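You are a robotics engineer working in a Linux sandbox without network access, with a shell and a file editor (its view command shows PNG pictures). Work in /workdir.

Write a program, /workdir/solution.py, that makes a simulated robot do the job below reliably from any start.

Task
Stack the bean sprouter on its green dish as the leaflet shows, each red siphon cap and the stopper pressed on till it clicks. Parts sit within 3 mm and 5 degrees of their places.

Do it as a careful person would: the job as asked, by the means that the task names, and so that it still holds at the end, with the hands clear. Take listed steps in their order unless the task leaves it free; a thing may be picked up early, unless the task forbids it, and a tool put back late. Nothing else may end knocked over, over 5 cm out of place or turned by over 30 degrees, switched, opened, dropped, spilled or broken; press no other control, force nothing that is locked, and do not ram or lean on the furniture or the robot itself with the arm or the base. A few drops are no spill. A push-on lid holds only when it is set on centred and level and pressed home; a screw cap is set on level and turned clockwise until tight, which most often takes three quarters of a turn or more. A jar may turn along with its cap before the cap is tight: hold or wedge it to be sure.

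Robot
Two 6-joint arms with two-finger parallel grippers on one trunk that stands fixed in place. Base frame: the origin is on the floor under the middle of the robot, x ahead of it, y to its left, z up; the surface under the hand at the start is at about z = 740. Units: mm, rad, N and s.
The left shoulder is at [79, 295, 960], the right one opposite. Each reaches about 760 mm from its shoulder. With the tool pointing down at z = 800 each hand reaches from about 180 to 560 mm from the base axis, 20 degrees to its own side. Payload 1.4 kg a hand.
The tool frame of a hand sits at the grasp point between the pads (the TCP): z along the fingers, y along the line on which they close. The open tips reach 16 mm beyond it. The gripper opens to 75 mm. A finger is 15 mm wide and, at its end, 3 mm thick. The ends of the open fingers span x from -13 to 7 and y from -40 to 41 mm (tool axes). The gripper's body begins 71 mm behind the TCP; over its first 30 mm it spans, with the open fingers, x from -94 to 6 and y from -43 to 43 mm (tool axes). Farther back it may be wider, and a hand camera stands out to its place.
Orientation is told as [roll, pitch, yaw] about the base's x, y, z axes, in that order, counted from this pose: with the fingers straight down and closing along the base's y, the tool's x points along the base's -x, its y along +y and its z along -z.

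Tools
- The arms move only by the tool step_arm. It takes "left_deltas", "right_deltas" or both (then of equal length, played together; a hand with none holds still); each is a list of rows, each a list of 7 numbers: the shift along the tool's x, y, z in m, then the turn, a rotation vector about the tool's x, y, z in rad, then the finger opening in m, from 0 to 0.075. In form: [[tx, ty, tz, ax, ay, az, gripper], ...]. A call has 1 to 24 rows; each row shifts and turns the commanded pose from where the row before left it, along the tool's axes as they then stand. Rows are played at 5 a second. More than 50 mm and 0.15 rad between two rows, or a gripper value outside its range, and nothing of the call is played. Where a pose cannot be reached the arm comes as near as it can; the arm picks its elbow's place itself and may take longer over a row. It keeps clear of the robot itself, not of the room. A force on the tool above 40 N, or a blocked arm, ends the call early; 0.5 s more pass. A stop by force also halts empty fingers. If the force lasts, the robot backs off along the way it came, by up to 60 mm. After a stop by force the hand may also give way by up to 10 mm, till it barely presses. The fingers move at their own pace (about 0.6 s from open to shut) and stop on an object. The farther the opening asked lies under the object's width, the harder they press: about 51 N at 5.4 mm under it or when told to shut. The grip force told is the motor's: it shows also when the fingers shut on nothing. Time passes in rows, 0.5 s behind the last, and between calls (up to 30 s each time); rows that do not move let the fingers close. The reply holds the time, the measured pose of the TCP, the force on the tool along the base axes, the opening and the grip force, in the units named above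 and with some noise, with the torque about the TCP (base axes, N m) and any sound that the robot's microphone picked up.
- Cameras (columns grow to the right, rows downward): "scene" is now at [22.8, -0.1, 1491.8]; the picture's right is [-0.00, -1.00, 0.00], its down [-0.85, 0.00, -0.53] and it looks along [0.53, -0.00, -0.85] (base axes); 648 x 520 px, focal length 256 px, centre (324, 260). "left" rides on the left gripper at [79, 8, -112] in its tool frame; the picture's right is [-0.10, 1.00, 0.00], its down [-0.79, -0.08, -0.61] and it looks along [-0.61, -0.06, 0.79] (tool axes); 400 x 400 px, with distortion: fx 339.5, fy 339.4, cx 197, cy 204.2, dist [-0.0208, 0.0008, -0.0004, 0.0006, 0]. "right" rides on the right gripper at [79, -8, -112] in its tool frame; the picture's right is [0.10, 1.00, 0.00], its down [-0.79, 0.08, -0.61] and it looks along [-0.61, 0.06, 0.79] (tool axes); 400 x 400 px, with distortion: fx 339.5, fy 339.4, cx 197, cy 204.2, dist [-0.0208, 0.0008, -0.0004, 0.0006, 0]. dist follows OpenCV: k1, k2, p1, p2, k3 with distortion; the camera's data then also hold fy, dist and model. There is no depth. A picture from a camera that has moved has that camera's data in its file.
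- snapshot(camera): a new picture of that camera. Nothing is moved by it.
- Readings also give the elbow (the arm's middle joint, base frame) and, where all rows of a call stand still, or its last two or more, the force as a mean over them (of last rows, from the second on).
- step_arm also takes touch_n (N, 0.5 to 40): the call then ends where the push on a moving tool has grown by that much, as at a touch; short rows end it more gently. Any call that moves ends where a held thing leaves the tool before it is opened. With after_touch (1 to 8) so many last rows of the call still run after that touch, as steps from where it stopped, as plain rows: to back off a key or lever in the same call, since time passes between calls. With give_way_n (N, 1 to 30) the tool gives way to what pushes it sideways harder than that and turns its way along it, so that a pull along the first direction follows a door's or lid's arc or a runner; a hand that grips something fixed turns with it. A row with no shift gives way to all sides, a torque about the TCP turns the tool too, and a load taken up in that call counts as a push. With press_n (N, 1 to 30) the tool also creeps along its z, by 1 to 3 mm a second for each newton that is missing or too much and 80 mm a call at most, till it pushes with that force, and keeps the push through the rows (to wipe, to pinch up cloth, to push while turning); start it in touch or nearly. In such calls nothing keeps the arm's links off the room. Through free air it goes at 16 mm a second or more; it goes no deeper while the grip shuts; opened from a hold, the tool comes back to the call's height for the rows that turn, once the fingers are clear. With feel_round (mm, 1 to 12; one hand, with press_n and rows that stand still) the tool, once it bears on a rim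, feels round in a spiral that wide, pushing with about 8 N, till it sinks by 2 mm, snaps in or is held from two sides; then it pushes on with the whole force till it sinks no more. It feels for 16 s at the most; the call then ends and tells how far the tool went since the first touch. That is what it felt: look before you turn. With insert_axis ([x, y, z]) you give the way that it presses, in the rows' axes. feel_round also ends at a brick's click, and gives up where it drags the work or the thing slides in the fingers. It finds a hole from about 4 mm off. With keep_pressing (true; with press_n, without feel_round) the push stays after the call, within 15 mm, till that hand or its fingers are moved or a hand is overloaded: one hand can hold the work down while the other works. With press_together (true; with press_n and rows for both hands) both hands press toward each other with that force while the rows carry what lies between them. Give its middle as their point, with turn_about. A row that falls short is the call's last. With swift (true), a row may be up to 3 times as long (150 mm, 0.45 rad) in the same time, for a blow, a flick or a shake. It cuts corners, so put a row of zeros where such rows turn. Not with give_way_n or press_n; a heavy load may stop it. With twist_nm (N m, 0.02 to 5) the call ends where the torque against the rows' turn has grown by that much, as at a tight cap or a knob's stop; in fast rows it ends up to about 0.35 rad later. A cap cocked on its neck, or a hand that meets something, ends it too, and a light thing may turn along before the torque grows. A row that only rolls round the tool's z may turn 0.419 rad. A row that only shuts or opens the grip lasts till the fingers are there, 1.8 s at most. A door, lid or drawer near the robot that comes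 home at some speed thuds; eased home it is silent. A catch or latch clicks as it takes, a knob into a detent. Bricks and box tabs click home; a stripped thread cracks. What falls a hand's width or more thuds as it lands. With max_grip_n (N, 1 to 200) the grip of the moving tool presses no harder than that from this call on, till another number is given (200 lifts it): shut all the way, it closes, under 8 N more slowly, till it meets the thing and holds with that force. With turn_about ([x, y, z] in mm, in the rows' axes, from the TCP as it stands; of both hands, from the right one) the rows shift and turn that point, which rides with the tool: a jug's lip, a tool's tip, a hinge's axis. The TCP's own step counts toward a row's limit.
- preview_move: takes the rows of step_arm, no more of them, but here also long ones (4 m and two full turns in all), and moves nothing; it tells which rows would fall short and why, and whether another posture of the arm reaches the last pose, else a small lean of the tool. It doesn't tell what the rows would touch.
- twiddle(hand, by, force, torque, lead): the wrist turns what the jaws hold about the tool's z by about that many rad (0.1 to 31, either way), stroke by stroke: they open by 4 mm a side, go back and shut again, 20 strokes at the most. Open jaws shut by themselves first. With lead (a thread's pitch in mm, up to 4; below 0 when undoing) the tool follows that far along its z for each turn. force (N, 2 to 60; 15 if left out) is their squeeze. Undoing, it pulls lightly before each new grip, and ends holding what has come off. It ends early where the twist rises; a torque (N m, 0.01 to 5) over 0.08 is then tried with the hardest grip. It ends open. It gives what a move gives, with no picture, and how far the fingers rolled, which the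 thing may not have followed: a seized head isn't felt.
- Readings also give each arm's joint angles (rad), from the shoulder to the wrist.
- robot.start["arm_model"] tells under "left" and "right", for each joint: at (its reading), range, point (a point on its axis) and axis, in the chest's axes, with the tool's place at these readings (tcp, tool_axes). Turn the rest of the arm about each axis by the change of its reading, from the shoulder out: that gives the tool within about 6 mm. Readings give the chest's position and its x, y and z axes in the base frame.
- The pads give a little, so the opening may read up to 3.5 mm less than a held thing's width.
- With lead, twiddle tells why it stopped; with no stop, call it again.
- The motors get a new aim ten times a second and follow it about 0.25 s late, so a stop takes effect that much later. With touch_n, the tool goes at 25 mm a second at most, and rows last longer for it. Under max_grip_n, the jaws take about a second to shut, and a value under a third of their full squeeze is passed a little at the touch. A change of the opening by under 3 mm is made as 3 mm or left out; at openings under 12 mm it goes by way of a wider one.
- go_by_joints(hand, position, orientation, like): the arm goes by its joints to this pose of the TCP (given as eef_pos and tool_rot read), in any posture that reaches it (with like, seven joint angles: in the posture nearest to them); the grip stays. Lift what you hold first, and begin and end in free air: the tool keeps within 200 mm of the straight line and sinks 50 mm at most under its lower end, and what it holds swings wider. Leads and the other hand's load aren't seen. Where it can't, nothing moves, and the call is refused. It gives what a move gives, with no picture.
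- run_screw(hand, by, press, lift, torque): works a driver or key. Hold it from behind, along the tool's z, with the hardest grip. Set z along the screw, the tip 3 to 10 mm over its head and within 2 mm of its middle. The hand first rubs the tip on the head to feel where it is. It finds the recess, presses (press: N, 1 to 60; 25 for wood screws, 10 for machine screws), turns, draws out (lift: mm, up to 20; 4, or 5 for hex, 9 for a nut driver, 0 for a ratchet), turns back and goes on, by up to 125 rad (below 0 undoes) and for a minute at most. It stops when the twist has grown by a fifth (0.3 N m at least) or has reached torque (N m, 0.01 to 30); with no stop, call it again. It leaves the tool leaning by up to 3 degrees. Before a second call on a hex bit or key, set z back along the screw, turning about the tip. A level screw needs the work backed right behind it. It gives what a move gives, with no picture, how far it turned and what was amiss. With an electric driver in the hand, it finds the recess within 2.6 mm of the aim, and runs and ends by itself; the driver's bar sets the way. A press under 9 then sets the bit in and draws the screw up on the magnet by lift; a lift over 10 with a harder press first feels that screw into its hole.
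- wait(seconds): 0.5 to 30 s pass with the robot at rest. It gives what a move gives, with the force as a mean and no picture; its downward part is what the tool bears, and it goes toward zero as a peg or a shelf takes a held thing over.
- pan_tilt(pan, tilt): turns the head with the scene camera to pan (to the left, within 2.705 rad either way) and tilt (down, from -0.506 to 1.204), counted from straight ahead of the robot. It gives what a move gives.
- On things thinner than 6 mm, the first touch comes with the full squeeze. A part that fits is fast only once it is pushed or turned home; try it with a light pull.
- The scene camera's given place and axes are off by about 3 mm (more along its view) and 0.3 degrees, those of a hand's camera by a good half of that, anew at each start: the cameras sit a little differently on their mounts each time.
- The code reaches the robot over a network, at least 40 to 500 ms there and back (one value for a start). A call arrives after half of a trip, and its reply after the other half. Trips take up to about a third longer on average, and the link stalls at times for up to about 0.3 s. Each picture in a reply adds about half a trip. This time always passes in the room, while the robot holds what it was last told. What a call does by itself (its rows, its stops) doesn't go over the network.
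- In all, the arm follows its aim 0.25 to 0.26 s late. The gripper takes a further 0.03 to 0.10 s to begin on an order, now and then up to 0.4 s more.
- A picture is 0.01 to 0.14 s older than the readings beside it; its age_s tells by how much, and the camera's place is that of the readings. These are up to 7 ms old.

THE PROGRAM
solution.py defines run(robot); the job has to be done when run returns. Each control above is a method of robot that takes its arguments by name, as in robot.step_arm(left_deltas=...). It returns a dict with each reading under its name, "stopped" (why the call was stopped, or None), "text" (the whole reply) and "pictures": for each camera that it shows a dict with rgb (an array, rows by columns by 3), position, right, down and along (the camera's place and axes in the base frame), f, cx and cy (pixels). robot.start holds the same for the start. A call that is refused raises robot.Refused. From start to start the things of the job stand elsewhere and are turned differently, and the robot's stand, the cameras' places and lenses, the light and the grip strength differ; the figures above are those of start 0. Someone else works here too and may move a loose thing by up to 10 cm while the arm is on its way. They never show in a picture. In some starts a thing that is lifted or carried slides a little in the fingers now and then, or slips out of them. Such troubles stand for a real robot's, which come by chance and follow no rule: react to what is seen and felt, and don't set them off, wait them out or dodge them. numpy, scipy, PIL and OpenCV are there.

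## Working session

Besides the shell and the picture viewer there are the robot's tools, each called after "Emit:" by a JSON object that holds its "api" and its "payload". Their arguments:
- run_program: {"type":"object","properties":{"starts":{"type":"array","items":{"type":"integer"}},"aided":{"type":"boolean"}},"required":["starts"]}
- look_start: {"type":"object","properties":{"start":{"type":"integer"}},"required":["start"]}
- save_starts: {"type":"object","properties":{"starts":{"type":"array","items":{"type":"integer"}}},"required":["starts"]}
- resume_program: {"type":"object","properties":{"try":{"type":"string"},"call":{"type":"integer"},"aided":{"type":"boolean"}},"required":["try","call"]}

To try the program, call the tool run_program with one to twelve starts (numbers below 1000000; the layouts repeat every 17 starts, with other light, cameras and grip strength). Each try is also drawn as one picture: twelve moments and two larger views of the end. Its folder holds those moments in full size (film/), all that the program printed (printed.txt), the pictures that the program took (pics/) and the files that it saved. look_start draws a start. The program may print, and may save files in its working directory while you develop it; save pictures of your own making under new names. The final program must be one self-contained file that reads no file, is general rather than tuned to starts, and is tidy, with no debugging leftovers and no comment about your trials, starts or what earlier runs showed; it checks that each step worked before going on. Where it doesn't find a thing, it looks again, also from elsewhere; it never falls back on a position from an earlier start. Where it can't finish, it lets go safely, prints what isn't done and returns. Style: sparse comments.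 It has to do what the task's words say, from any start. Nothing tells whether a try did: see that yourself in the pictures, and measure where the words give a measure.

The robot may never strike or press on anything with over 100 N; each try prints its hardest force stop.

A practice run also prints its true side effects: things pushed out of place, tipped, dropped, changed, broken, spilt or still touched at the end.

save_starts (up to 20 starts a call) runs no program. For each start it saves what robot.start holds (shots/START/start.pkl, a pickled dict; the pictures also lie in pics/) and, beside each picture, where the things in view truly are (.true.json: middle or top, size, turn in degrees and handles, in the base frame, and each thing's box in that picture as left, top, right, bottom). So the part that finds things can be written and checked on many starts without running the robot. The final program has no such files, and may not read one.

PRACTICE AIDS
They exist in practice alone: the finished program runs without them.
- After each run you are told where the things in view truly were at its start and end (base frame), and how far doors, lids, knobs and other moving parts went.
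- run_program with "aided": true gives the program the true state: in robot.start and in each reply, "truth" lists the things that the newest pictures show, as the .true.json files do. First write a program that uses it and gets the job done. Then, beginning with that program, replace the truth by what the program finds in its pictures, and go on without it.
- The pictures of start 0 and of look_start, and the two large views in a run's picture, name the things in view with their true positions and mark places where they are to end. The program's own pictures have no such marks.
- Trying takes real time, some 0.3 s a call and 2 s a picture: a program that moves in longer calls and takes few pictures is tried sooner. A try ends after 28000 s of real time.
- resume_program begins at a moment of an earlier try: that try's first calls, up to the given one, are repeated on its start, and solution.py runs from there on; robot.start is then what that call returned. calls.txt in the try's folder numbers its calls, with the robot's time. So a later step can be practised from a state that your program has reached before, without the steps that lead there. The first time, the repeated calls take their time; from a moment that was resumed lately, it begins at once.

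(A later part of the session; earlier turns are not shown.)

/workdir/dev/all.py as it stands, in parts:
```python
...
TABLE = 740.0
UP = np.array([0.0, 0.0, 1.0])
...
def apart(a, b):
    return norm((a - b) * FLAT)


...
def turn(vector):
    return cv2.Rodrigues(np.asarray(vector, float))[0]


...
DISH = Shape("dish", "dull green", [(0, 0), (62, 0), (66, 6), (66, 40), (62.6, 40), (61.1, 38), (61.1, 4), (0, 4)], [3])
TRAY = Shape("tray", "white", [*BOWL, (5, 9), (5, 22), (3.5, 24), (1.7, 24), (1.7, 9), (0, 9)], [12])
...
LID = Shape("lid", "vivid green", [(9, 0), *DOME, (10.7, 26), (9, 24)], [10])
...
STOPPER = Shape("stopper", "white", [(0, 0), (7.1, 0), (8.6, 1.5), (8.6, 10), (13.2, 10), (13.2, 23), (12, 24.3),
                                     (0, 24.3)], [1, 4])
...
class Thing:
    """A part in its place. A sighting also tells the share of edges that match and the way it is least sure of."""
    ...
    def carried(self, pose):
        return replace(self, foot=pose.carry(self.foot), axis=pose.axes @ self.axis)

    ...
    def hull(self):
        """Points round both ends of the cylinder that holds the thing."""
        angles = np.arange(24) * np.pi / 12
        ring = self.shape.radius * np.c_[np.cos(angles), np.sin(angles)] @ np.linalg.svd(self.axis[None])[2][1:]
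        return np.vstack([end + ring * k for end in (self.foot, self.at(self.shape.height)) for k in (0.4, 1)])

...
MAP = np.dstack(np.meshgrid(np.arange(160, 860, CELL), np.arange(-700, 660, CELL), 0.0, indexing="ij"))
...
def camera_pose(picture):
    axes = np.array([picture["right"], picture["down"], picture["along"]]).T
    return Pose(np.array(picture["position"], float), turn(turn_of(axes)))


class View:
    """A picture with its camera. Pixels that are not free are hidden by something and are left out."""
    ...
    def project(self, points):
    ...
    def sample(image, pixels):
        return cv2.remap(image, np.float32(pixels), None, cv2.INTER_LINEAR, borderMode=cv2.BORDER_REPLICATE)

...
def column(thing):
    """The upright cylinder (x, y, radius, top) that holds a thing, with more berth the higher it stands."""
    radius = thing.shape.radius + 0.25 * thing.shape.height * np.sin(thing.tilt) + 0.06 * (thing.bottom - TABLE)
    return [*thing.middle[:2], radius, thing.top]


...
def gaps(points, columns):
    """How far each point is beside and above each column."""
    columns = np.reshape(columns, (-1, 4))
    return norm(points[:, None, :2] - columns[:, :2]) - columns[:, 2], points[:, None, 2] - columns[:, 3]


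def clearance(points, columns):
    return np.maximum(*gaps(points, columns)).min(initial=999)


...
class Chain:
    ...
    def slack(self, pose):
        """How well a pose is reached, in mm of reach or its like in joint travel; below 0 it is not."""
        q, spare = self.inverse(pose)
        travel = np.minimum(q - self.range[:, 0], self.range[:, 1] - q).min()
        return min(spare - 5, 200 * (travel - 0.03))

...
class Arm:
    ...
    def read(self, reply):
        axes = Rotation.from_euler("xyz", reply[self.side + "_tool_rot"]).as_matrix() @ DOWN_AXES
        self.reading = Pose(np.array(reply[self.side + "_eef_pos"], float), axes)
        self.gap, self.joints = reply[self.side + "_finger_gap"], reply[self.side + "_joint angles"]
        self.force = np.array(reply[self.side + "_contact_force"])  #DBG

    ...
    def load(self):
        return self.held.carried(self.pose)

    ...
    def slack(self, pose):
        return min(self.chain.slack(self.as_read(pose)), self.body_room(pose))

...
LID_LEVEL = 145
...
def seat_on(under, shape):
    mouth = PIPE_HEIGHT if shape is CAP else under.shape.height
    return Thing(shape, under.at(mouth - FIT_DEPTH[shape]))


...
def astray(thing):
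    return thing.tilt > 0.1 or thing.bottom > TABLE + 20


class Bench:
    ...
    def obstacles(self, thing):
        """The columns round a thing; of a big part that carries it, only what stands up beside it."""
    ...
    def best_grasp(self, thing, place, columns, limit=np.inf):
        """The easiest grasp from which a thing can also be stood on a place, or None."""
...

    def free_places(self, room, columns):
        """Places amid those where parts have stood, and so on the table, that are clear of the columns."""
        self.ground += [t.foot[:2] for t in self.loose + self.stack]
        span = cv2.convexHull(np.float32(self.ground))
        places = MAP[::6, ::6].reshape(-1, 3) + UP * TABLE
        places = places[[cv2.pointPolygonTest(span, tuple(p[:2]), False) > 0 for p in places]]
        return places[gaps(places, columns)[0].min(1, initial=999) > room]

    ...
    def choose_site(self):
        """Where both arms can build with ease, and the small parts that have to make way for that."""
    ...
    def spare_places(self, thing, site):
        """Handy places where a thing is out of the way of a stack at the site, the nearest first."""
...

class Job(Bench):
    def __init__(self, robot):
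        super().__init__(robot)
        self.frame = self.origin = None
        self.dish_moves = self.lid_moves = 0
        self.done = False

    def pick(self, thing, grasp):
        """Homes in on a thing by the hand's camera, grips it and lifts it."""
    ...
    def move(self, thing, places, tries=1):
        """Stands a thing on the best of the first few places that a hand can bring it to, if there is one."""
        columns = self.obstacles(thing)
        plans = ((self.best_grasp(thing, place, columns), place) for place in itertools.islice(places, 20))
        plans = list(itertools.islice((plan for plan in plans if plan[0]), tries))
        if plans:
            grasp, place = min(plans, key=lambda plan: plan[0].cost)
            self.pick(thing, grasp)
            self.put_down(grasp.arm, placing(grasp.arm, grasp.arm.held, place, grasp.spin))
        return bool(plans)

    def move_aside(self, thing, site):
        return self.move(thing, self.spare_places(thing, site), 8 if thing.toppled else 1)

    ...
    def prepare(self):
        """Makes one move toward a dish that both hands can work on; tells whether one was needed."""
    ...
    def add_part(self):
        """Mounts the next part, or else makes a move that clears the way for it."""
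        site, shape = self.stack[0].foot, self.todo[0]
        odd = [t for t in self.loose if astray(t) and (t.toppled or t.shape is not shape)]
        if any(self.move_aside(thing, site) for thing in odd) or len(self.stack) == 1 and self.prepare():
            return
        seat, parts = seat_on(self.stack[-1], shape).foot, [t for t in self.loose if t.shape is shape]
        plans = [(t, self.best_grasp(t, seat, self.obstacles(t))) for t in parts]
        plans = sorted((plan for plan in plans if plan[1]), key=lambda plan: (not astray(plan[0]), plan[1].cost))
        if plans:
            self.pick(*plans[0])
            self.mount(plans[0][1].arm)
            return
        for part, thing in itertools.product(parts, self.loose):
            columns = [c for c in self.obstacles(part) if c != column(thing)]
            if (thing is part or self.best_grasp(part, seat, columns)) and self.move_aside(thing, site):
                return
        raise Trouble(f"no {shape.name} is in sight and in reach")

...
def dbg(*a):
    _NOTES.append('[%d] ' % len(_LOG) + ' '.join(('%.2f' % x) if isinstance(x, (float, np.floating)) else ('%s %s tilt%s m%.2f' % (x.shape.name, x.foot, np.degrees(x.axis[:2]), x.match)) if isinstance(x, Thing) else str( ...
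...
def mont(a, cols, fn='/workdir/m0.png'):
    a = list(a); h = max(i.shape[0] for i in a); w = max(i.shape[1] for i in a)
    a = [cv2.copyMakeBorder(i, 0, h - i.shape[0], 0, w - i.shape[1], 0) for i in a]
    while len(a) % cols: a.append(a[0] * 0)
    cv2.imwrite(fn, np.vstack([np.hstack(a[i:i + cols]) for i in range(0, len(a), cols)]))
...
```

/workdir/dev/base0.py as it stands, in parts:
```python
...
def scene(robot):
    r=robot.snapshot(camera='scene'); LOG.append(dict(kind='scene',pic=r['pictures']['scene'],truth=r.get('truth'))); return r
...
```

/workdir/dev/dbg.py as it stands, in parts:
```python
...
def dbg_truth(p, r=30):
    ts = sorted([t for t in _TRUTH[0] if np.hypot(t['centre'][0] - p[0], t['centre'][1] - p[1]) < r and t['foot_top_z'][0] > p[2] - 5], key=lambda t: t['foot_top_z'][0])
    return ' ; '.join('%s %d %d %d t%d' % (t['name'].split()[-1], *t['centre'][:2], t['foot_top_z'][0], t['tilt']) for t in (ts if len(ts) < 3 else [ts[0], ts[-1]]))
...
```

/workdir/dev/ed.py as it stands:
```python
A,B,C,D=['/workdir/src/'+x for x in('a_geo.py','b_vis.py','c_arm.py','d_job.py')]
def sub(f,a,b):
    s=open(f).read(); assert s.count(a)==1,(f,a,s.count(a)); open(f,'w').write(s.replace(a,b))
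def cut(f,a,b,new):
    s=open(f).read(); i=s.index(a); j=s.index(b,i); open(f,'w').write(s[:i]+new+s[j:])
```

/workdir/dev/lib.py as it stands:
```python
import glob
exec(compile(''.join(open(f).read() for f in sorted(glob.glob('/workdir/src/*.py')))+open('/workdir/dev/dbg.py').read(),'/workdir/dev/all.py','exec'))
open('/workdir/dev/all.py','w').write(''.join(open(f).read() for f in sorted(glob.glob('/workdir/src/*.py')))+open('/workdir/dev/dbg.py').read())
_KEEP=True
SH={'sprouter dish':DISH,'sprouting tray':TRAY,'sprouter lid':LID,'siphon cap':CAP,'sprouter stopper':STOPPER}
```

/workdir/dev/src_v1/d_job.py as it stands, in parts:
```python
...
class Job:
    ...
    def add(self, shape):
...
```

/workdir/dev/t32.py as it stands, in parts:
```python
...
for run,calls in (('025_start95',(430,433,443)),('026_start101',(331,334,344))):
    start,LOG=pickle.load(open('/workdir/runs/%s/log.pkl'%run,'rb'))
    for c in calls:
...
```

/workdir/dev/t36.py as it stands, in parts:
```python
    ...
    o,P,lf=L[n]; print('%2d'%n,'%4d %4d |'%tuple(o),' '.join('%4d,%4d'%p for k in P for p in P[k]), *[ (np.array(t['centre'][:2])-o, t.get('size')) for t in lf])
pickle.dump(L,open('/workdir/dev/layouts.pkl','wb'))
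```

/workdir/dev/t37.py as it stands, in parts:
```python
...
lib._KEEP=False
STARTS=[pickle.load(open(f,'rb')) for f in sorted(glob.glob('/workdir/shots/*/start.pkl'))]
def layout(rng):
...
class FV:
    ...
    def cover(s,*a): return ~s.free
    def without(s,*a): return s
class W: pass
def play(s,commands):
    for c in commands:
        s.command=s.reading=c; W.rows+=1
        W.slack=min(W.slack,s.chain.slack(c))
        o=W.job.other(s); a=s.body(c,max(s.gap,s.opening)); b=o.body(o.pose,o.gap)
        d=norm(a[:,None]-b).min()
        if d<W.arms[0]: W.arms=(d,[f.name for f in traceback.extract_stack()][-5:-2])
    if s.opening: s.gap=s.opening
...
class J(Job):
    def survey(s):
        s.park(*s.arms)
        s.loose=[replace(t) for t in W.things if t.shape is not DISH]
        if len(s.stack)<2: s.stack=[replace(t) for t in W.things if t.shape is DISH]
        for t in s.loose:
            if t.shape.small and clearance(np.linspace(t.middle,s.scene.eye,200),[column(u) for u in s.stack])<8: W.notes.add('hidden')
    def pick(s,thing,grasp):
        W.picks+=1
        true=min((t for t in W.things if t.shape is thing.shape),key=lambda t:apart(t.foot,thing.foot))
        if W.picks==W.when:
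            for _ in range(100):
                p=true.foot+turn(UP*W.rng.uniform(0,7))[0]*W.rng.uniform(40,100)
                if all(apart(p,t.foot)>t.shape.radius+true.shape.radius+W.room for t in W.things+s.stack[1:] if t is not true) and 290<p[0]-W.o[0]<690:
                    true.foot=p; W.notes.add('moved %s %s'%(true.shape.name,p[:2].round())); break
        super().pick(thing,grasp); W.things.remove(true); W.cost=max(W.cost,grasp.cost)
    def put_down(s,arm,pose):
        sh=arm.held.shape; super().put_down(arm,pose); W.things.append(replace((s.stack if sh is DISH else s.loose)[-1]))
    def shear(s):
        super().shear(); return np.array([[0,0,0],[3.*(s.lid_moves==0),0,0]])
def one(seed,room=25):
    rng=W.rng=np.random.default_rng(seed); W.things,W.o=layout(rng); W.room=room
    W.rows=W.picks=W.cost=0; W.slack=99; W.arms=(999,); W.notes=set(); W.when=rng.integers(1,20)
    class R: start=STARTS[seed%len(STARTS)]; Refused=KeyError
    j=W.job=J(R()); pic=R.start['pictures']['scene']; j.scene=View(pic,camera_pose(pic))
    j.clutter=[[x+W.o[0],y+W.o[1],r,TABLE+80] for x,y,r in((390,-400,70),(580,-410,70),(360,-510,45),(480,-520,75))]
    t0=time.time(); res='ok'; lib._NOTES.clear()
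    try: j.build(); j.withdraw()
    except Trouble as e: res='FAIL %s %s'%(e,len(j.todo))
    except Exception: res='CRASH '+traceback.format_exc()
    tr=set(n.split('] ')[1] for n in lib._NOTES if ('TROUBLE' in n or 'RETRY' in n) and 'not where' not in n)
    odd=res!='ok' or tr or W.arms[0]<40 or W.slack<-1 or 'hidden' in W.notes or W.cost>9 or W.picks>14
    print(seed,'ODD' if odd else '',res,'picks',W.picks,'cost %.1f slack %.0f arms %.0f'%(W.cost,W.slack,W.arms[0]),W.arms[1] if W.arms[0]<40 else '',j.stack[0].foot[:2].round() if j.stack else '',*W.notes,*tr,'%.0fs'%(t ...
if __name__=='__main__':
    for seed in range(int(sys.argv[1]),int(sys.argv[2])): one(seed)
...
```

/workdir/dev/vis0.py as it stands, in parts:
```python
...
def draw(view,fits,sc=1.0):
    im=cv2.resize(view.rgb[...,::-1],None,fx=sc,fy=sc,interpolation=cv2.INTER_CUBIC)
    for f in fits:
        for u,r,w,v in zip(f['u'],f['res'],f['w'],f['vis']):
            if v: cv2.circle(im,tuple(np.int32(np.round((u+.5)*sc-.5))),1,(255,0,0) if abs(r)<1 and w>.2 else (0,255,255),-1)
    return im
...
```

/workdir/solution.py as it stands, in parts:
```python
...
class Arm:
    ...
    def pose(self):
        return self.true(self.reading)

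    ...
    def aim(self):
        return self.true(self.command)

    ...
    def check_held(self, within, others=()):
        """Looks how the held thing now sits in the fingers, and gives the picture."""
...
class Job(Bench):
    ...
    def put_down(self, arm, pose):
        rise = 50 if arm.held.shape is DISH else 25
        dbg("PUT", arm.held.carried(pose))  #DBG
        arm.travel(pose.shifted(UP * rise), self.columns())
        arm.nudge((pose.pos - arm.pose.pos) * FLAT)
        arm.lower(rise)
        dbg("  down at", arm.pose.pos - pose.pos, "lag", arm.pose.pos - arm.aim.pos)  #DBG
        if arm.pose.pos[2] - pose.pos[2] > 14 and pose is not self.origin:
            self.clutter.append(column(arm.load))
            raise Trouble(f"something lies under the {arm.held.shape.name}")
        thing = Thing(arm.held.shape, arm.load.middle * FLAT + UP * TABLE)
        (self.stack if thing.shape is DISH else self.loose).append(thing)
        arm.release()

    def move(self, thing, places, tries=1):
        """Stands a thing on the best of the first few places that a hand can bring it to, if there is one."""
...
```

```bash
cd /workdir/dev && grep -h Error k0.txt k1.txt | sort | uniq -c; grep -h "picks" k0.txt k1.txt | cut -c1-170
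```

```text
     54 AttributeError: 'FV' object has no attribute 'at_height'
 picks 9 cost 2.1 slack 3 arms 51  [424.  20.] 4s
 picks 11 cost 3.3 slack 1 arms 52  [424.  44.] moved tray [390. 238.] 17s
 picks 9 cost 3.8 slack 16 arms 52  [448. -16.] 6s
 picks 13 cost 5.5 slack 1 arms 52  [436.  -4.] moved siphon cap [ 427. -137.] 28s
 picks 10 cost 5.8 slack 0 arms 52  [448.  92.] 10s
 picks 10 cost 5.2 slack 0 arms 53  [448.  68.] moved tray [649. -21.] 8s
 picks 10 cost 1.8 slack 7 arms 51  [424. -16.] moved tray [ 541. -140.] 7s
 picks 11 cost 4.0 slack 1 arms 53  [436.   8.] 20s
 picks 12 cost 4.6 slack 0 arms 51  [448.  20.] moved tray [ 606. -268.] 21s
 picks 10 cost 9.0 slack 1 arms 53  [472.  32.] 18s
 picks 14 cost 8.9 slack 0 arms 52  [448.  92.] moved siphon cap [380.  65.] 42s
 picks 10 cost 1.8 slack 8 arms 51  [472.  20.] moved siphon cap [297. -35.] 12s
 picks 11 cost 5.8 slack 2 arms 52  [436.  -4.] moved tray [376. 211.] 28s
 picks 12 cost 4.2 slack 0 arms 53  [436. 104.] moved tray [638. 424.] 7s
 picks 12 cost 2.9 slack 2 arms 53  [472.  44.] moved siphon cap [411. 303.] 10s
 picks 11 cost 3.8 slack 1 arms 49  [448.  56.] 20s
 picks 10 cost 6.0 slack 21 arms 49  [484. -28.] moved lid [ 465. -298.] 17s
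 picks 9 cost 6.1 slack 2 arms 51  [424.  32.] 6s
 picks 12 cost 10.5 slack 1 arms 52  [448.  20.] moved siphon cap [ 346. -150.] 42s
 picks 12 cost 2.8 slack 0 arms 52  [424.  20.] moved lid [ 344. -140.] 12s
 picks 10 cost 13.9 slack 1 arms 52  [436. -40.] hidden moved siphon cap [ 525. -115.] 7s
 picks 10 cost 1.5 slack 15 arms 52  [436.   8.] moved stopper [607. 258.] 5s
 picks 11 cost 8.0 slack 1 arms 50  [484.  -4.] 92s
 picks 9 cost 6.0 slack 7 arms 51  [424. -28.] 9s
 picks 9 cost 3.8 slack 22 arms 53  [472. -16.] 9s
 picks 11 cost 5.9 slack 2 arms 48  [520. -16.] 20s
 picks 11 cost 9.9 slack 8 arms 52  [436.  -4.] 9s
 picks 10 cost 1.0 slack 3 arms 53  [448. -28.] moved stopper [328. 132.] 7s
 picks 9 cost 3.3 slack 1 arms 52  [448. -40.] 11s
 picks 10 cost 2.5 slack 19 arms 53  [448.  56.] moved stopper [244. 166.] 4s
 picks 11 cost 2.1 slack 18 arms 49  [490.  16.] moved tray [282. 144.] 9s
 picks 11 cost 4.1 slack 0 arms 52  [436.  20.] moved siphon cap [632. 157.] 13s
 picks 11 cost 16.7 slack 4 arms 51  [436.   8.] hidden moved siphon cap [ 531. -131.] 13s
 picks 9 cost 5.8 slack 0 arms 52  [412.  20.] 7s
 picks 11 cost 3.7 slack 1 arms 52  [448. 104.] moved siphon cap [597. 358.] 9s
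 picks 11 cost 2.5 slack 18 arms 52  [443. -31.] moved siphon cap [587. -73.] 12s
 picks 10 cost 5.8 slack 0 arms 52  [436.  68.] moved tray [458. 328.] 7s
 picks 9 cost 4.8 slack 0 arms 53  [424. -28.] 5s
 picks 9 cost 0.8 slack 7 arms 51  [424.  20.] 5s
 picks 9 cost 2.6 slack 15 arms 50  [482. -13.] moved lid [ 461. -176.] 5s
 picks 12 cost 3.8 slack 24 arms 51  [424.   8.] moved siphon cap [581. -75.] 55s
 picks 13 cost 7.8 slack 8 arms 52  [424.  32.] moved siphon cap [596. -22.] 75s
 picks 9 cost 0.9 slack 5 arms 52  [462. -20.] moved siphon cap [ 536. -223.] 4s
 picks 11 cost 5.3 slack 0 arms 53  [460. 104.] moved tray [ 684. -118.] 8s
 picks 10 cost 5.3 slack 2 arms 52  [448.  32.] 8s
 picks 9 cost 5.5 slack 2 arms 50  [520.  56.] 10s
 picks 10 cost 8.1 slack 2 arms 51  [472.  32.] 28s
 picks 10 cost 3.8 slack 1 arms 51  [436.  -4.] 12s
220 ODD FAIL the parts could not be arranged 4 picks 22 cost 18.1 slack 0 arms 59  [566. 142.] hidden moved tray [ 636. -162.] 76s
 picks 9 cost 2.5 slack 2 arms 51  [424.  32.] 5s
 picks 11 cost 12.3 slack 20 arms 52  [436. -16.] moved siphon cap [680. -38.] 9s
 picks 11 cost 11.4 slack 2 arms 52  [424.  20.] moved siphon cap [320.  17.] 10s
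 picks 10 cost 5.3 slack 3 arms 52  [436.   8.] 9s
 picks 10 cost 4.0 slack 2 arms 51  [460.  20.] moved dish [644. 108.] 12s
 picks 11 cost 4.4 slack 0 arms 53  [436.   8.] 27s
```

```bash
cd /workdir/dev && sed -i 's/    def without(s,\*a): return s/    def without(s,*a): return s\n    def at_height(s,p,z): return p/' t37.py && cat > t38.py <<'E'
import glob,pickle,numpy as np,re
for d in sorted(glob.glob('/workdir/runs/01[3689]*')+glob.glob('/workdir/runs/02[049]*')+glob.glob('/workdir/runs/03*')):
    try: start,LOG=pickle.load(open(d+'/log.pkl','rb'))
    except Exception: continue
    N=open(d+'/notes.txt').read()
    puts=[np.array(m.split(),float)[:2] for m in re.findall(r'PUT [a-z ]*\[([^\]]*)\]',N)]
    picks=[(int(a),np.array(m.split(),float)[:2]) for a,m in re.findall(r'\[(\d+)\] PICK [a-z ]*\[([^\]]*)\]',N)]
    S=[(i,[t for t in r['truth'] if t['centre'][2]<790]) for i,(a,kw,r) in enumerate(LOG) if a=='snapshot' and kw['camera']=='scene']
    for (i,a),(j,b) in zip(S,S[1:]):
        D=lambda t,u:np.hypot(*(np.subtract(t['centre'],u['centre'])[:2]))
        new=[t for t in b if all(D(t,u)>15 or t['name']!=u['name'] for u in a) and all(np.hypot(*(p-t['centre'][:2]))>20 for p in puts)]
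        for t in new:
            old=[u for u in a if u['name']==t['name'] and all(D(v,u)>15 or v['name']!=u['name'] for v in b)]
            if old:
                u=min(old,key=lambda u:D(t,u)); gap=min((D(t,v)-t['size'][0]/2-v['size'][0]/2,v['name']) for v in b if v is not t)
                print(d[14:],i,j,t['name'],u['centre'][:2],t['centre'][:2],'%.0f'%D(t,u),'target' if any(i<k<=j and np.hypot(*(p-u['centre'][:2]))<25 for k,p in picks) else 'OTHER','gap %.0f %s'%gap)
E
python3 t38.py; OMP_NUM_THREADS=1 python3 t37.py 220 221 v | sed -e 's/  */ /g' -e 's/ tilt\[[^]]*\] m[01].00//g'
```

```text
013_start35 21 39 sprouter dish [445.0, 25.0] [514.0, 43.0] 71 OTHER gap 29 sprouting tray
016_start46 23 43 sprouter dish [625.0, 6.0] [454.0, -2.0] 171 target gap 51 siphon cap
016_start47 154 162 siphon cap [619.0, 96.0] [587.0, 141.0] 55 target gap 127 sprouter stopper
016_start48 1 9 sprouter stopper [409.0, -63.0] [459.0, -106.0] 66 target gap 57 sprouter dish
016_start49 67 73 sprouter dish [436.0, -56.0] [532.0, -44.0] 97 OTHER gap 18 siphon cap
016_start51 23 42 sprouting tray [645.0, 252.0] [704.0, 236.0] 61 OTHER gap 170 sprouting tray
016_start55 2 10 siphon cap [410.0, 13.0] [366.0, -25.0] 58 target gap 87 siphon cap
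018_start54 127 133 sprouting tray [567.0, 326.0] [471.0, 319.0] 96 target gap 54 siphon cap
020_start58 3 11 siphon cap [468.0, 4.0] [555.0, 33.0] 92 target gap 18 sprouter dish
020_start59 3 19 sprouting tray [524.0, 246.0] [598.0, 187.0] 95 OTHER gap 12 sprouter dish
020_start62 3 18 sprouter dish [577.0, -44.0] [531.0, -44.0] 46 target gap 62 siphon cap
020_start62 313 327 sprouting tray [642.0, -232.0] [659.0, -226.0] 18 target gap 47 sprouter stopper
020_start62 435 456 sprouter lid [383.0, -271.0] [458.0, -178.0] 119 target gap 11 sprouter stopper
020_start63 1 9 sprouter stopper [469.0, 40.0] [470.0, -46.0] 86 target gap 57 siphon cap
020_start68 24 38 sprouter dish [596.0, 84.0] [544.0, 77.0] 52 target gap 10 sprouter stopper
024_start88 215 223 sprouting tray [613.0, -101.0] [612.0, -181.0] 80 target gap 45 sprouter stopper
024_start91 3 14 sprouting tray [559.0, -176.0] [525.0, -237.0] 70 OTHER gap 17 squeezer cover
024_start93 3 14 sprouting tray [524.0, 246.0] [604.0, 237.0] 81 OTHER gap 62 sprouter dish
029_start111 62 80 sprouter dish [489.0, 106.0] [474.0, 50.0] 58 target gap 57 siphon cap
029_start113 356 362 sprouter lid [383.0, -271.0] [443.0, -268.0] 60 target gap 20 sprouter stopper
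029_start115 13 35 sprouter stopper [586.0, -18.0] [440.0, 145.0] 219 target gap 29 sprouter dish
029_start117 230 236 siphon cap [492.0, -229.0] [480.0, -172.0] 58 target gap 26 siphon cap
030_start119 135 143 sprouting tray [594.0, -196.0] [574.0, -259.0] 66 target gap 45 squeezer cover
030_start122 3 14 sprouting tray [613.0, -101.0] [594.0, -189.0] 90 OTHER gap 27 sprouter stopper
030_start123 234 273 siphon cap [492.0, 161.0] [526.0, 214.0] 63 OTHER gap 77 sprouter stopper
030_start128 183 220 sprouter lid [354.0, -188.0] [405.0, -215.0] 58 OTHER gap 23 sprouting tray
030_start129 3 14 sprouting tray [651.0, -122.0] [587.0, -71.0] 82 OTHER gap 11 sprouter dish
220 ODD FAIL the parts could not be arranged 4 picks 22 cost 18.1 slack 0 arms 59 [566. 142.] moved tray [ 636. -162.] hidden 53s
[0] site 7.18 [448. -4. 740.] siphon cap [607.2 11.3 740. ] siphon cap [504.3 -66.3 740. ] stopper [528.7 34.2 740. ]
[0] PICK siphon cap [607.2 11.3 740. ] left [20. 40. 0.] 5.75
[0] PUT siphon cap [460. 164. 740.]
[0] site 5.68 [448. -4. 740.] siphon cap [504.3 -66.3 740. ] stopper [528.7 34.2 740. ]
[0] PICK siphon cap [504.3 -66.3 740. ] left [ 0. 30. 0.] 5.61
[0] PUT siphon cap [592. 248. 740.]
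[0] site 4.18 [448. -4. 740.] stopper [528.7 34.2 740. ]
[0] PICK tray [463.9 301.5 740. ] left [ 0. 20. 0.] 0.56
[0] PICK siphon cap [592. 248. 740.] left [-20. 25. 0.] 1.45
[0] PICK tray [675.6 333.7 740. ] left [20. 35. 0.] 2.82
[0] PICK siphon cap [460. 164. 740.] left [10. 40. 0.] 4.70
[0] PICK tray [634. -89. 740.] right [-10. 35. 0.] 3.09
[0] TROUBLE the tray is not where it was
[0] PICK tray [ 636.4 -161.7 740. ] right [-70. 25. 0.] 18.12
[0] PUT tray [ 592. -160. 740.]
[0] PICK tray [ 592. -160. 740.] right [-60. 25. 0.] 12.50
[0] PUT tray [ 592. -160. 740.]
[0] PICK tray [ 592. -160. 740.] right [-60. 25. 0.] 12.50
[0] PUT tray [ 592. -160. 740.]
[0] PICK tray [ 592. -160. 740.] right [-60. 25. 0.] 12.50
[0] PUT tray [ 592. -160. 740.]
[0] PICK tray [ 592. -160. 740.] right [-60. 25. 0.] 12.50
[0] PUT tray [ 592. -160. 740.]
[0] PICK tray [ 592. -160. 740.] right [-60. 25. 0.] 12.50
[0] PUT tray [ 592. -160. 740.]
[0] PICK tray [ 592. -160. 740.] right [-60. 25. 0.] 12.50
[0] PUT tray [ 592. -160. 740.]
[0] PICK tray [ 592. -160. 740.] right [-60. 25. 0.] 12.50
[0] PUT tray [ 592. -160. 740.]
[0] PICK tray [ 592. -160. 740.] right [-60. 25. 0.] 12.50
[0] PUT tray [ 592. -160. 740.]
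[0] PICK tray [ 592. -160. 740.] right [-60. 25. 0.] 12.50
[0] PUT tray [ 592. -160. 740.]
[0] PICK tray [ 592. -160. 740.] right [-60. 25. 0.] 12.50
[0] PUT tray [ 592. -160. 740.]
[0] PICK tray [ 592. -160. 740.] right [-60. 25. 0.] 12.50
[0] PUT tray [ 592. -160. 740.]
[0] PICK tray [ 592. -160. 740.] right [-60. 25. 0.] 12.50
[0] PUT tray [ 592. -160. 740.]
[0] PICK tray [ 592. -160. 740.] right [-60. 25. 0.] 12.50
[0] PUT tray [ 592. -160. 740.]
[0] PICK tray [ 592. -160. 740.] right [-60. 25. 0.] 12.50
[0] PUT tray [ 592. -160. 740.]
```

```bash
cd /workdir/dev && python3 - <<'E'
s=open('t37.py').read()
a=s.index("        if W.picks==W.when:"); b=s.index("        super().pick")
s=s[:a]+'''        if W.picks==W.when:
            m=true if W.rng.random()<.5 else W.rng.choice([t for t in W.things if t.shape is not DISH or len(s.stack)<2 and thing.shape is not TRAY])
            for _ in range(100):
                p=m.foot+turn(UP*W.rng.uniform(0,7))[0]*W.rng.uniform(50,100)
                if all(apart(p,t.foot)>t.shape.radius+m.shape.radius+W.room for t in W.things+s.stack[1:] if t is not m) and 290<p[0]-W.o[0]<700 and gaps(p[None],s.clutter)[0].min()>m.shape.radius+5:
                    m.foot=p; W.notes.add('moved %s %s at %d'%(m.shape.name,p[:2].round(),len(s.stack))); break
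'''+s[b:]
s=s.replace('room=25','room=10').replace('integers(1,20)','integers(1,12)')
open('t37.py','w').write(s)
E
OMP_NUM_THREADS=1 python3 -m cProfile -s cumtime t37.py 10 11 | head -40 | cut -c1-130
```

```text
10 ODD ok picks 14 cost 10.9 slack 0 arms 39 ['straighten', 'slide_lid', 'nudge'] [448.  92.] moved siphon cap [512.  26.] at 1 28
         28084900 function calls (28067128 primitive calls) in 28.323 seconds

   Ordered by: cumulative time

   ncalls  tottime  percall  cumtime  percall filename:lineno(function)
    399/1    0.005    0.000   28.372   28.372 {built-in method builtins.exec}
        1    0.001    0.001   28.372   28.372 t37.py:1(<module>)
        1    0.000    0.000   27.807   27.807 t37.py:63(one)
        1    0.000    0.000   27.675   27.675 all.py:1329(build)
       17    0.000    0.000   27.675    1.628 all.py:1317(advance)
       14    0.001    0.000   25.603    1.829 all.py:1251(add_part)
      105    0.198    0.002   22.508    0.214 all.py:966(best_grasp)
        7    0.000    0.000   21.414    3.059 all.py:1122(prepare)
      131    0.007    0.000   17.094    0.130 all.py:1009(blocked)
    27365    0.090    0.000   13.847    0.001 all.py:763(strain)
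    56751    0.096    0.000   13.512    0.000 all.py:575(slack)
        7    0.001    0.000   13.197    1.885 all.py:1021(choose_site)
    59273    0.239    0.000   11.576    0.000 all.py:504(slack)
    59455    2.777    0.000   11.230    0.000 all.py:479(inverse)
        6    0.000    0.000    8.159    1.360 all.py:1097(move)
       78    0.000    0.000    8.030    0.103 {built-in method builtins.any}
       11    0.000    0.000    8.030    0.730 all.py:1125(<genexpr>)
        5    0.000    0.000    8.030    1.606 all.py:1108(move_aside)
       12    0.000    0.000    7.379    0.615 all.py:1101(<genexpr>)
       12    0.001    0.000    7.379    0.615 all.py:1100(<genexpr>)
   146308    1.757    0.000    5.921    0.000 numeric.py:1556(cross)
    26987    0.330    0.000    5.547    0.000 all.py:753(on)
   108780    0.354    0.000    5.346    0.000 all.py:42(angle_between)
   559972    0.447    0.000    4.554    0.000 all.py:22(norm)
   559972    1.914    0.000    4.043    0.000 _linalg.py:2623(norm)
       91    0.043    0.000    4.022    0.044 all.py:689(travel)
       10    0.000    0.000    3.977    0.398 all.py:1046(<genexpr>)
    78246    0.031    0.000    3.900    0.000 all.py:119(tilt)
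   438924    0.996    0.000    3.779    0.000 numeric.py:1482(moveaxis)
   297275    1.284    0.000    3.748    0.000 all.py:50(angle_about)
    73113    0.030    0.000    3.672    0.000 all.py:123(toppled)
      202    0.032    0.000    3.629    0.018 all.py:612(follow)
      216    0.728    0.003    3.378    0.016 t37.py:30(play)
   481177    0.404    0.000    3.354    0.000 all.py:34(turn)
```

```bash
cd /workdir/dev && python3 - <<'E'
s=open('t37.py').read()
s=s.replace("STARTS=[",'''import math
_cross=np.cross
def fcross(a,b):
    if len(a)==3==len(b) and np.ndim(a)==1==np.ndim(b):
        a0,a1,a2=a.tolist() if hasattr(a,'tolist') else a; b0,b1,b2=b.tolist() if hasattr(b,'tolist') else b
        return np.array((a1*b2-a2*b1,a2*b0-a0*b2,a0*b1-a1*b0))
    return _cross(a,b)
np.cross=fcross
lib.norm=lambda v: np.float64(math.hypot(*v.tolist())) if v.ndim==1 else np.sqrt(np.einsum('...i,...i',v,v))
def fabout(x,a,b):
    x0,x1,x2=x.tolist(); a0,a1,a2=a.tolist(); b0,b1,b2=b.tolist()
    return math.atan2(x0*(a1*b2-a2*b1)+x1*(a2*b0-a0*b2)+x2*(a0*b1-a1*b0),a0*b0+a1*b1+a2*b2-(x0*a0+x1*a1+x2*a2)*(x0*b0+x1*b1+x2*b2))
lib.angle_about=fabout
STARTS=[''',1).replace('W.arms[0]<40','W.arms[0]<33').replace('W.cost>9','W.cost>12')
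open('t37.py','w').write(s)
E
cat > kin.sh <<'E'
#!/bin/bash
# kin.sh first last seconds
cd /workdir/dev; mid=$(( ($1+$2)/2 ))
OMP_NUM_THREADS=1 timeout $3 python3 t37.py $1 $mid > k0.txt & sleep 3; OMP_NUM_THREADS=1 timeout $3 python3 t37.py $mid $2 > k1.txt; wait
cat k0.txt k1.txt | grep -c picks; grep -h ODD k0.txt k1.txt | sed -e 's/  */ /g' -e 's/siphon //g' | cut -c1-200 | head -70
E
chmod +x kin.sh; ./kin.sh 0 400 560
```

```text
48
0 ODD ok picks 9 cost 2.1 slack 3 arms 33 ['straighten', 'slide_lid', 'nudge'] [424. 20.] moved stopper [ 599. -133.] at 4 3s
1 ODD FAIL no stopper is in sight and in reach 1 picks 9 cost 2.7 slack 1 arms 52 [424. 44.] hidden moved stopper [451. -16.] at 1 TROUBLE no stopper is in sight and in reach 372s
6 ODD ok picks 10 cost 1.8 slack 7 arms 33 ['straighten', 'slide_lid', 'nudge'] [424. -16.] moved tray [436. 301.] at 1 5s
203 ODD ok picks 11 cost 4.1 slack 0 arms 34 [460. 8.] moved cap [546. 123.] at 1 hidden 7s
204 ODD ok picks 10 cost 16.7 slack 4 arms 33 ['straighten', 'slide_lid', 'nudge'] [436. 8.] moved cap [519. 212.] at 1 hidden 9s
205 ODD ok picks 9 cost 5.8 slack 0 arms 33 ['straighten', 'slide_lid', 'nudge'] [412. 20.] 5s
219 ODD ok picks 10 cost 3.8 slack 1 arms 32 ['straighten', 'slide_lid', 'nudge'] [436. -4.] 8s
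220 ODD FAIL no cap is in sight and in reach 3 picks 9 cost 5.7 slack 1 arms 59 [566. 142.] moved tray [633. 369.] at 2 hidden TROUBLE no cap is in sight and in reach 271s
227 ODD ok picks 12 cost 4.4 slack 7 arms 33 ['straighten', 'slide_lid', 'nudge'] [424. -16.] moved lid [ 399. -184.] at 3 36s
230 ODD ok picks 10 cost 5.8 slack 12 arms 33 ['straighten', 'slide_lid', 'nudge'] [400. -40.] moved tray [587. 191.] at 3 5s
```

```bash
cd /workdir/dev && python3 - <<'E'
s=open('t37.py').read()
s=s.replace('''        W.slack=min(W.slack,s.chain.slack(c))
''','''        if not FULL: continue
        W.slack=min(W.slack,s.chain.slack(c))
''').replace('class W: pass','class W: pass\nFULL=False\nclass Stop(Exception): pass')
s=s.replace('''    def shear(s):''','''    def add_part(s):
        try: super().add_part()
        except Unseen: raise
        except Trouble as e: raise Stop(e)
        if W.picks>17: raise Stop('loops')
    def shear(s):''').replace("except Trouble as e: res=","except (Trouble,Stop) as e: res=")
s=s.replace('''        sh=arm.held.shape; super()''','''        u=arm.held.carried(pose)
        if any(apart(t.foot,u.foot)<t.shape.radius+u.shape.radius for t in W.things): raise Stop('UNDER')
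        sh=arm.held.shape; super()''')
s=s.replace("if __name__",'''def draw(j,things,extra=()):
    im=np.full((600,1000,3),60,np.uint8); P=lambda p:(int(520-p[1]),int(830-p[0]))
    for x,y,r,_ in j.clutter: cv2.circle(im,P((x,y)),int(r),(200,100,0),-1)
    if j.ground: cv2.polylines(im,[np.int32([P(p[0]) for p in cv2.convexHull(np.float32(j.ground))])],1,(0,200,200))
    for p in extra: cv2.circle(im,P(p),2,(255,0,255),-1)
    for t in things: cv2.circle(im,P(t.foot),int(t.shape.radius),{'red':(0,0,255),'white':(255,255,255),'dull green':(40,110,40)}.get(t.shape.colour,(0,220,0)),-1)
    for k in(1,-1):
        for r in(250,400,600): cv2.circle(im,P((79,295*k)),r,(120,120,120))
    return im
if __name__''')
open('t37.py','w').write(s)
E
cat > t39.py <<'E'
from t37 import *
seed=220
rng=W.rng=np.random.default_rng(seed); W.things,W.o=layout(rng); W.notes=set(); W.rows=0
class R: start=STARTS[seed%len(STARTS)]; Refused=KeyError
j=W.job=J(R()); pic=R.start['pictures']['scene']; j.scene=View(pic,camera_pose(pic))
j.clutter=[[x+W.o[0],y+W.o[1],r,TABLE+80] for x,y,r in((390,-400,70),(580,-410,70),(360,-510,45),(480,-520,75))]
j.survey(); site,way=j.choose_site(); print(W.o,site)
st=[t for t in j.loose if t.shape is STOPPER][0]
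P=list(j.spare_places(st,site)); print(len(P),[ (g and round(g.cost,1)) for g in (j.best_grasp(st,p,j.obstacles(st)) for p in P[:20])])
cv2.imwrite('../m0.png',draw(j,W.things,P))
E
python3 t39.py
```

```text
[ 50. 100. 740.] [448.  -4. 740.]
2 [np.float64(1.2), np.float64(1.8)]
```

View /workdir/m0.png

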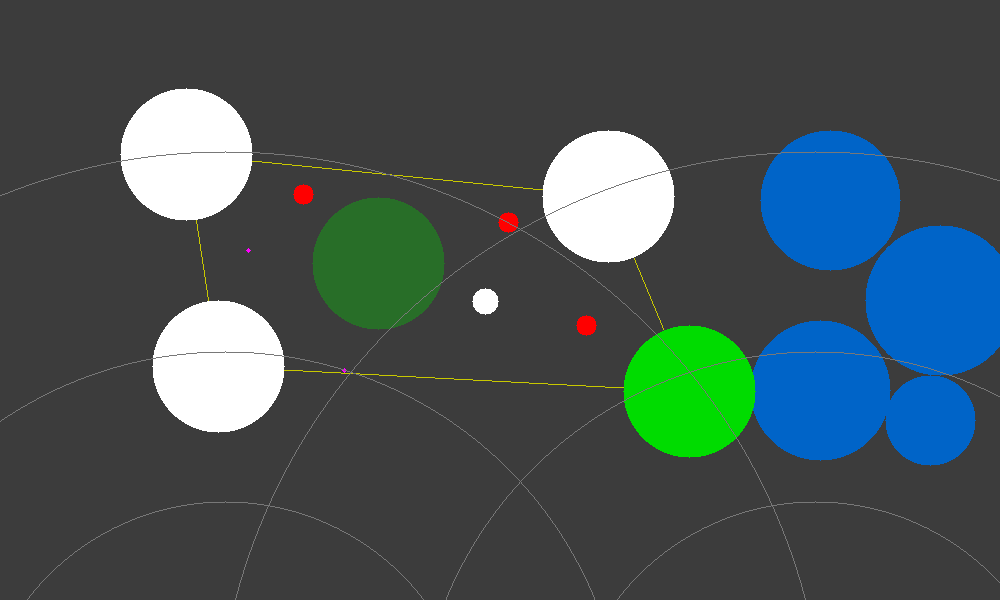

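```bash
cd /workdir && PYTHONPATH=dev python3 - <<'E'
from ed import *
cut(D,'    def free_places(self, room, columns):','class Job(Bench)','''    def free_places(self, shape, room, columns):
        """Places amid those where parts have stood, and so on the table, that leave some room to the columns."""
        self.ground += [t.hull()[:, :2] for t in self.loose + self.stack]
        span = cv2.convexHull(np.float32(np.vstack(self.ground)))
        places = MAP[::6, ::6].reshape(-1, 3) + UP * TABLE
        places = places[[cv2.pointPolygonTest(span, tuple(p[:2]), True) > 12 + 0.7 * shape.radius for p in places]]
        return places[gaps(places, columns)[0].min(1, initial=999) > shape.radius + room]

    def blocked(self, thing, site, leeway=0.0):
        """Whether a full stack at the site would crowd a small part, hide it or keep the hands from it."""
        away, tower = apart(thing.foot, site), column(Thing(LID, site + UP * LID_LEVEL))
        if away > 300 or not thing.shape.small:
            return False
        if away < DISH.radius + 35 or clearance(np.linspace(thing.middle, self.scene.eye, 60), [tower]) < 18 - leeway:
            return True
        columns = [column(t) for t in self.loose if t is not thing and t.shape.small]
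        unhindered = self.best_grasp(thing, site + UP * 120, columns)
        limit = max(4.2, unhindered.cost + 1 if unhindered else 0) + leeway
        return not self.best_grasp(thing, site + UP * 120, [*columns, tower], limit)

    def choose_site(self):
        """Where both arms can build with ease, and the small parts that have to make way for that."""
        dish = self.stack[0].foot
        sites = self.free_places(DISH, 28, [column(t) for t in self.loose if not t.shape.small] + self.clutter)
        sites = np.vstack([dish, sites[apart(sites, dish) > 30]])
        reach = np.array([apart(sites, arm.shoulder) for arm in self.arms])
        costs = (np.maximum(0, reach.max(0) - 485) / 35) ** 2 + (np.maximum(0, 460 - reach.min(0)) / 22) ** 2
        costs[1:] += 2 + apart(sites[1:], dish) / 300
        least = costs + sum(1.5 * (apart(sites, t.foot) < DISH.radius + 35) for t in self.loose)
        best = np.inf, dish, []
        for k in np.argsort(least)[:40]:
            if least[k] < best[0]:
                way = [t for t in self.loose if self.blocked(t, sites[k])]
                best = min(best, (costs[k] + 1.5 * len(way), sites[k], way), key=lambda b: b[0])
        dbg("site", best[0], best[1], *best[2])  #DBG
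        return best[1], sorted(best[2], key=lambda t: apart(t.foot, best[1]))

    def spare_places(self, thing, site):
        """Handy places where a thing is out of the way of a stack at the site, the nearest first."""
        shape = thing.shape
        places = self.free_places(shape, 32 if shape.small else 15, self.columns(thing))
        places = places[apart(places, site) > DISH.radius + shape.radius + (50 if shape.small else 15)]
        reach = np.min([apart(places, arm.shoulder) for arm in self.arms], 0)
        cramped = np.maximum(0, 250 - apart(places, site)) * thing.toppled
        places = places[np.argsort(apart(places, thing.foot) + 2 * abs(reach - 400) + 3 * cramped)][:300]
        return (place for place in places[::1 + len(places) // 100] if not self.blocked(Thing(shape, place), site))


''')
cut(D,'        odd = [t for t in self.loose if astray(t) and','        if plans:\n            self.pick(*plans[0])','''        urgent = [t for t in self.loose if astray(t) or len(self.stack) > 1 and self.blocked(t, site, 4)]
        if any(self.move_aside(t, site) for t in urgent if t.toppled or t.shape is not shape):
            return
        if len(self.stack) == 1 and self.prepare():
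            return
        seat, parts = seat_on(self.stack[-1], shape).foot, [t for t in self.loose if t.shape is shape]
        plans = [(t, self.best_grasp(t, seat, self.obstacles(t))) for t in parts]
        plans = sorted((plan for plan in plans if plan[1]), key=lambda plan: (plan[0] not in urgent, plan[1].cost))
''')
E
cd dev && cat > t40.py <<'E'
from lib import *
import pickle
L=pickle.load(open('layouts.pkl','rb')); ims=[]
for d in ('029_start111','029_start112','030_start126','030_start120'):
    start,LOG=pickle.load(open('/workdir/runs/%s/log.pkl'%d,'rb')); o=L[int(d[-3:])%17][0]
    pic=[r['pictures']['scene'] for a,kw,r in LOG if a=='snapshot' and kw['camera']=='scene'][0]; v=View(pic,camera_pose(pic))
    im=np.ascontiguousarray(v.sample(pic['rgb'],v.project(MAP+[o[0],o[1],TABLE]))[::-1,::-1,::-1])
    for x in(200,300,400,500,600,700,800): cv2.line(im,(0,(860-x)//2),(680,(860-x)//2),(0,255,255)); cv2.putText(im,str(x),(0,(860-x)//2),0,.4,(0,0,0))
    for y in range(-600,601,200): cv2.putText(im,'|%d'%y,((660-y)//2,345),0,.4,(0,255,255))
    ims.append(im)
mont(ims,2)
E
python3 t40.py; ./kin.sh 0 400 540
```

```text
110
1 ODD FAIL UNDER 8 picks 2 cost 2.7 slack 99 arms 999 moved stopper [451. -16.] at 1 8s
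15 ODD ok picks 12 cost 10.9 slack 99 arms 999 [448. 56.] moved cap [518. -22.] at 3 hidden 11s
17 ODD FAIL no stopper is in sight and in reach 1 picks 9 cost 4.0 slack 99 arms 999 [424. 32.] moved stopper [740. 89.] at 5 20s
55 ODD ok picks 10 cost 14.1 slack 99 arms 999 [472. 32.] moved stopper [376. -46.] at 4 7s
203 ODD ok picks 11 cost 4.1 slack 99 arms 999 [460. 8.] hidden moved cap [546. 123.] at 1 7s
204 ODD ok picks 10 cost 16.7 slack 99 arms 999 [436. 8.] hidden moved cap [519. 212.] at 1 9s
```

View /workdir/m0.png

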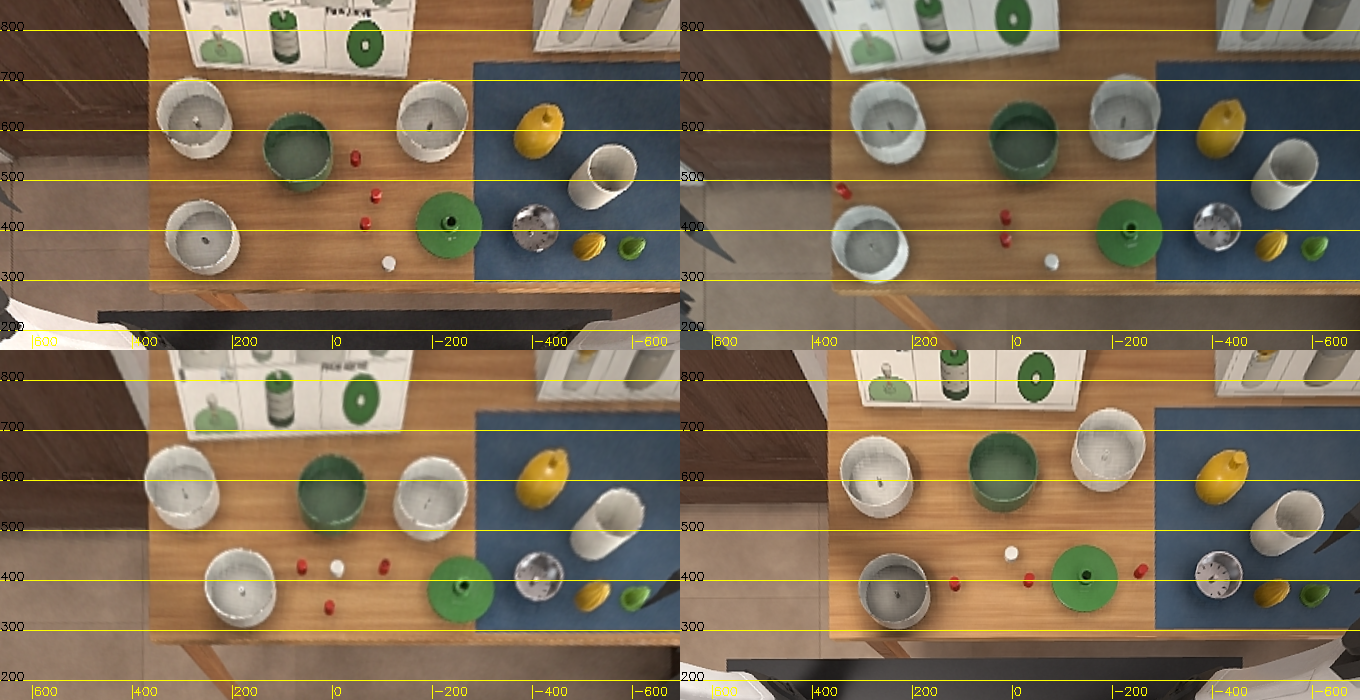

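```bash
cd /workdir && PYTHONPATH=dev python3 - <<'E'
from ed import *
sub(D,'> 12 + 0.7 * shape.radius','> 25 + 0.6 * shape.radius')
sub(D,'''        dbg("  down at", arm.pose.pos - pose.pos, "lag", arm.pose.pos - arm.aim.pos)  #DBG
        if arm.pose.pos[2] - pose.pos[2] > 14 and pose is not self.origin:
''','''        meant = arm.held.carried(pose)
        arm.check_held(12)
        dbg("  down at", arm.pose.pos - pose.pos, "lag", arm.pose.pos - arm.aim.pos, arm.load, arm.load.top - meant.top, dbg_truth(meant.foot, 80))  #DBG
        if arm.load.top - meant.top > 17 and pose is not self.origin:
''')
E
cat > dev/under.py <<'E'


_prepare = Job.prepare
def _prep(self):
    if self.dish_moves == 0:
        rng = np.random.default_rng(int(abs(self.scene.eye).sum() * 1000))
        sites = self.free_places(DISH, 28, [column(t) for t in self.loose if not t.shape.small] + self.clutter)
        d = np.array([apart(sites, t.foot) for t in self.loose if t.shape.small])
        sites = sites[(d.min(0) < 62) & (np.sort(d, 0)[1] > 85) & (abs(sites[:, 1]) < 110) & (sites[:, 0] < 520)]
        site = sites[rng.integers(len(sites))]
        dbg('TEST UNDER', site, *[t.foot - site for t in self.loose if apart(t.foot, site) < 80])
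        self.loose = [t for t in self.loose if apart(t.foot, site) > 80]
        self.dish_moves = 1
        return self.move(self.stack[0], [site])
    if not _prepare(self):
        self.done = True
    return True
Job.prepare = _prep
E
cat > dev/build.sh <<'E'
#!/bin/bash
cd /workdir
if [ "$1" = final ]; then cat src/*.py | grep -v '#DBG' > solution.py; else cat src/*.py dev/dbg.py ${1:+dev/$1.py} dev/rec.py > solution.py; fi
python3 -m py_compile solution.py && wc -l solution.py
mkdir -p dev/hist; cp solution.py dev/hist/$(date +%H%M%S)_$1.py
E
dev/build.sh under; grep -h "down at" runs/0{29,30}*/notes.txt | sed -e 's/.*down at \[//' -e 's/\].*//' | awk '{print $3}' | sort -n | tr '\n' ' '
```

```text
1445 solution.py
-5.6 -4.3 -3.6 -3.4 -3.2 -3.1 -3.1 -3. -2.7 -2.7 -2.6 -2.6 -2.4 -2.4 -2.2 -2.2 -1.8 -1.8 -1.8 -1.7 -1.6 -1.6 -1.4 -1.4 -1.4 -1.1 -0.3 -0.3 -0. 0.5 0.6 0.8 0.8 0.9 1.1 1.2 1.3 1.4 1.4 1.9 2.2 2.6 3. 3. 3.4 3.6 4.8 5.6 5.8 7.5 
```

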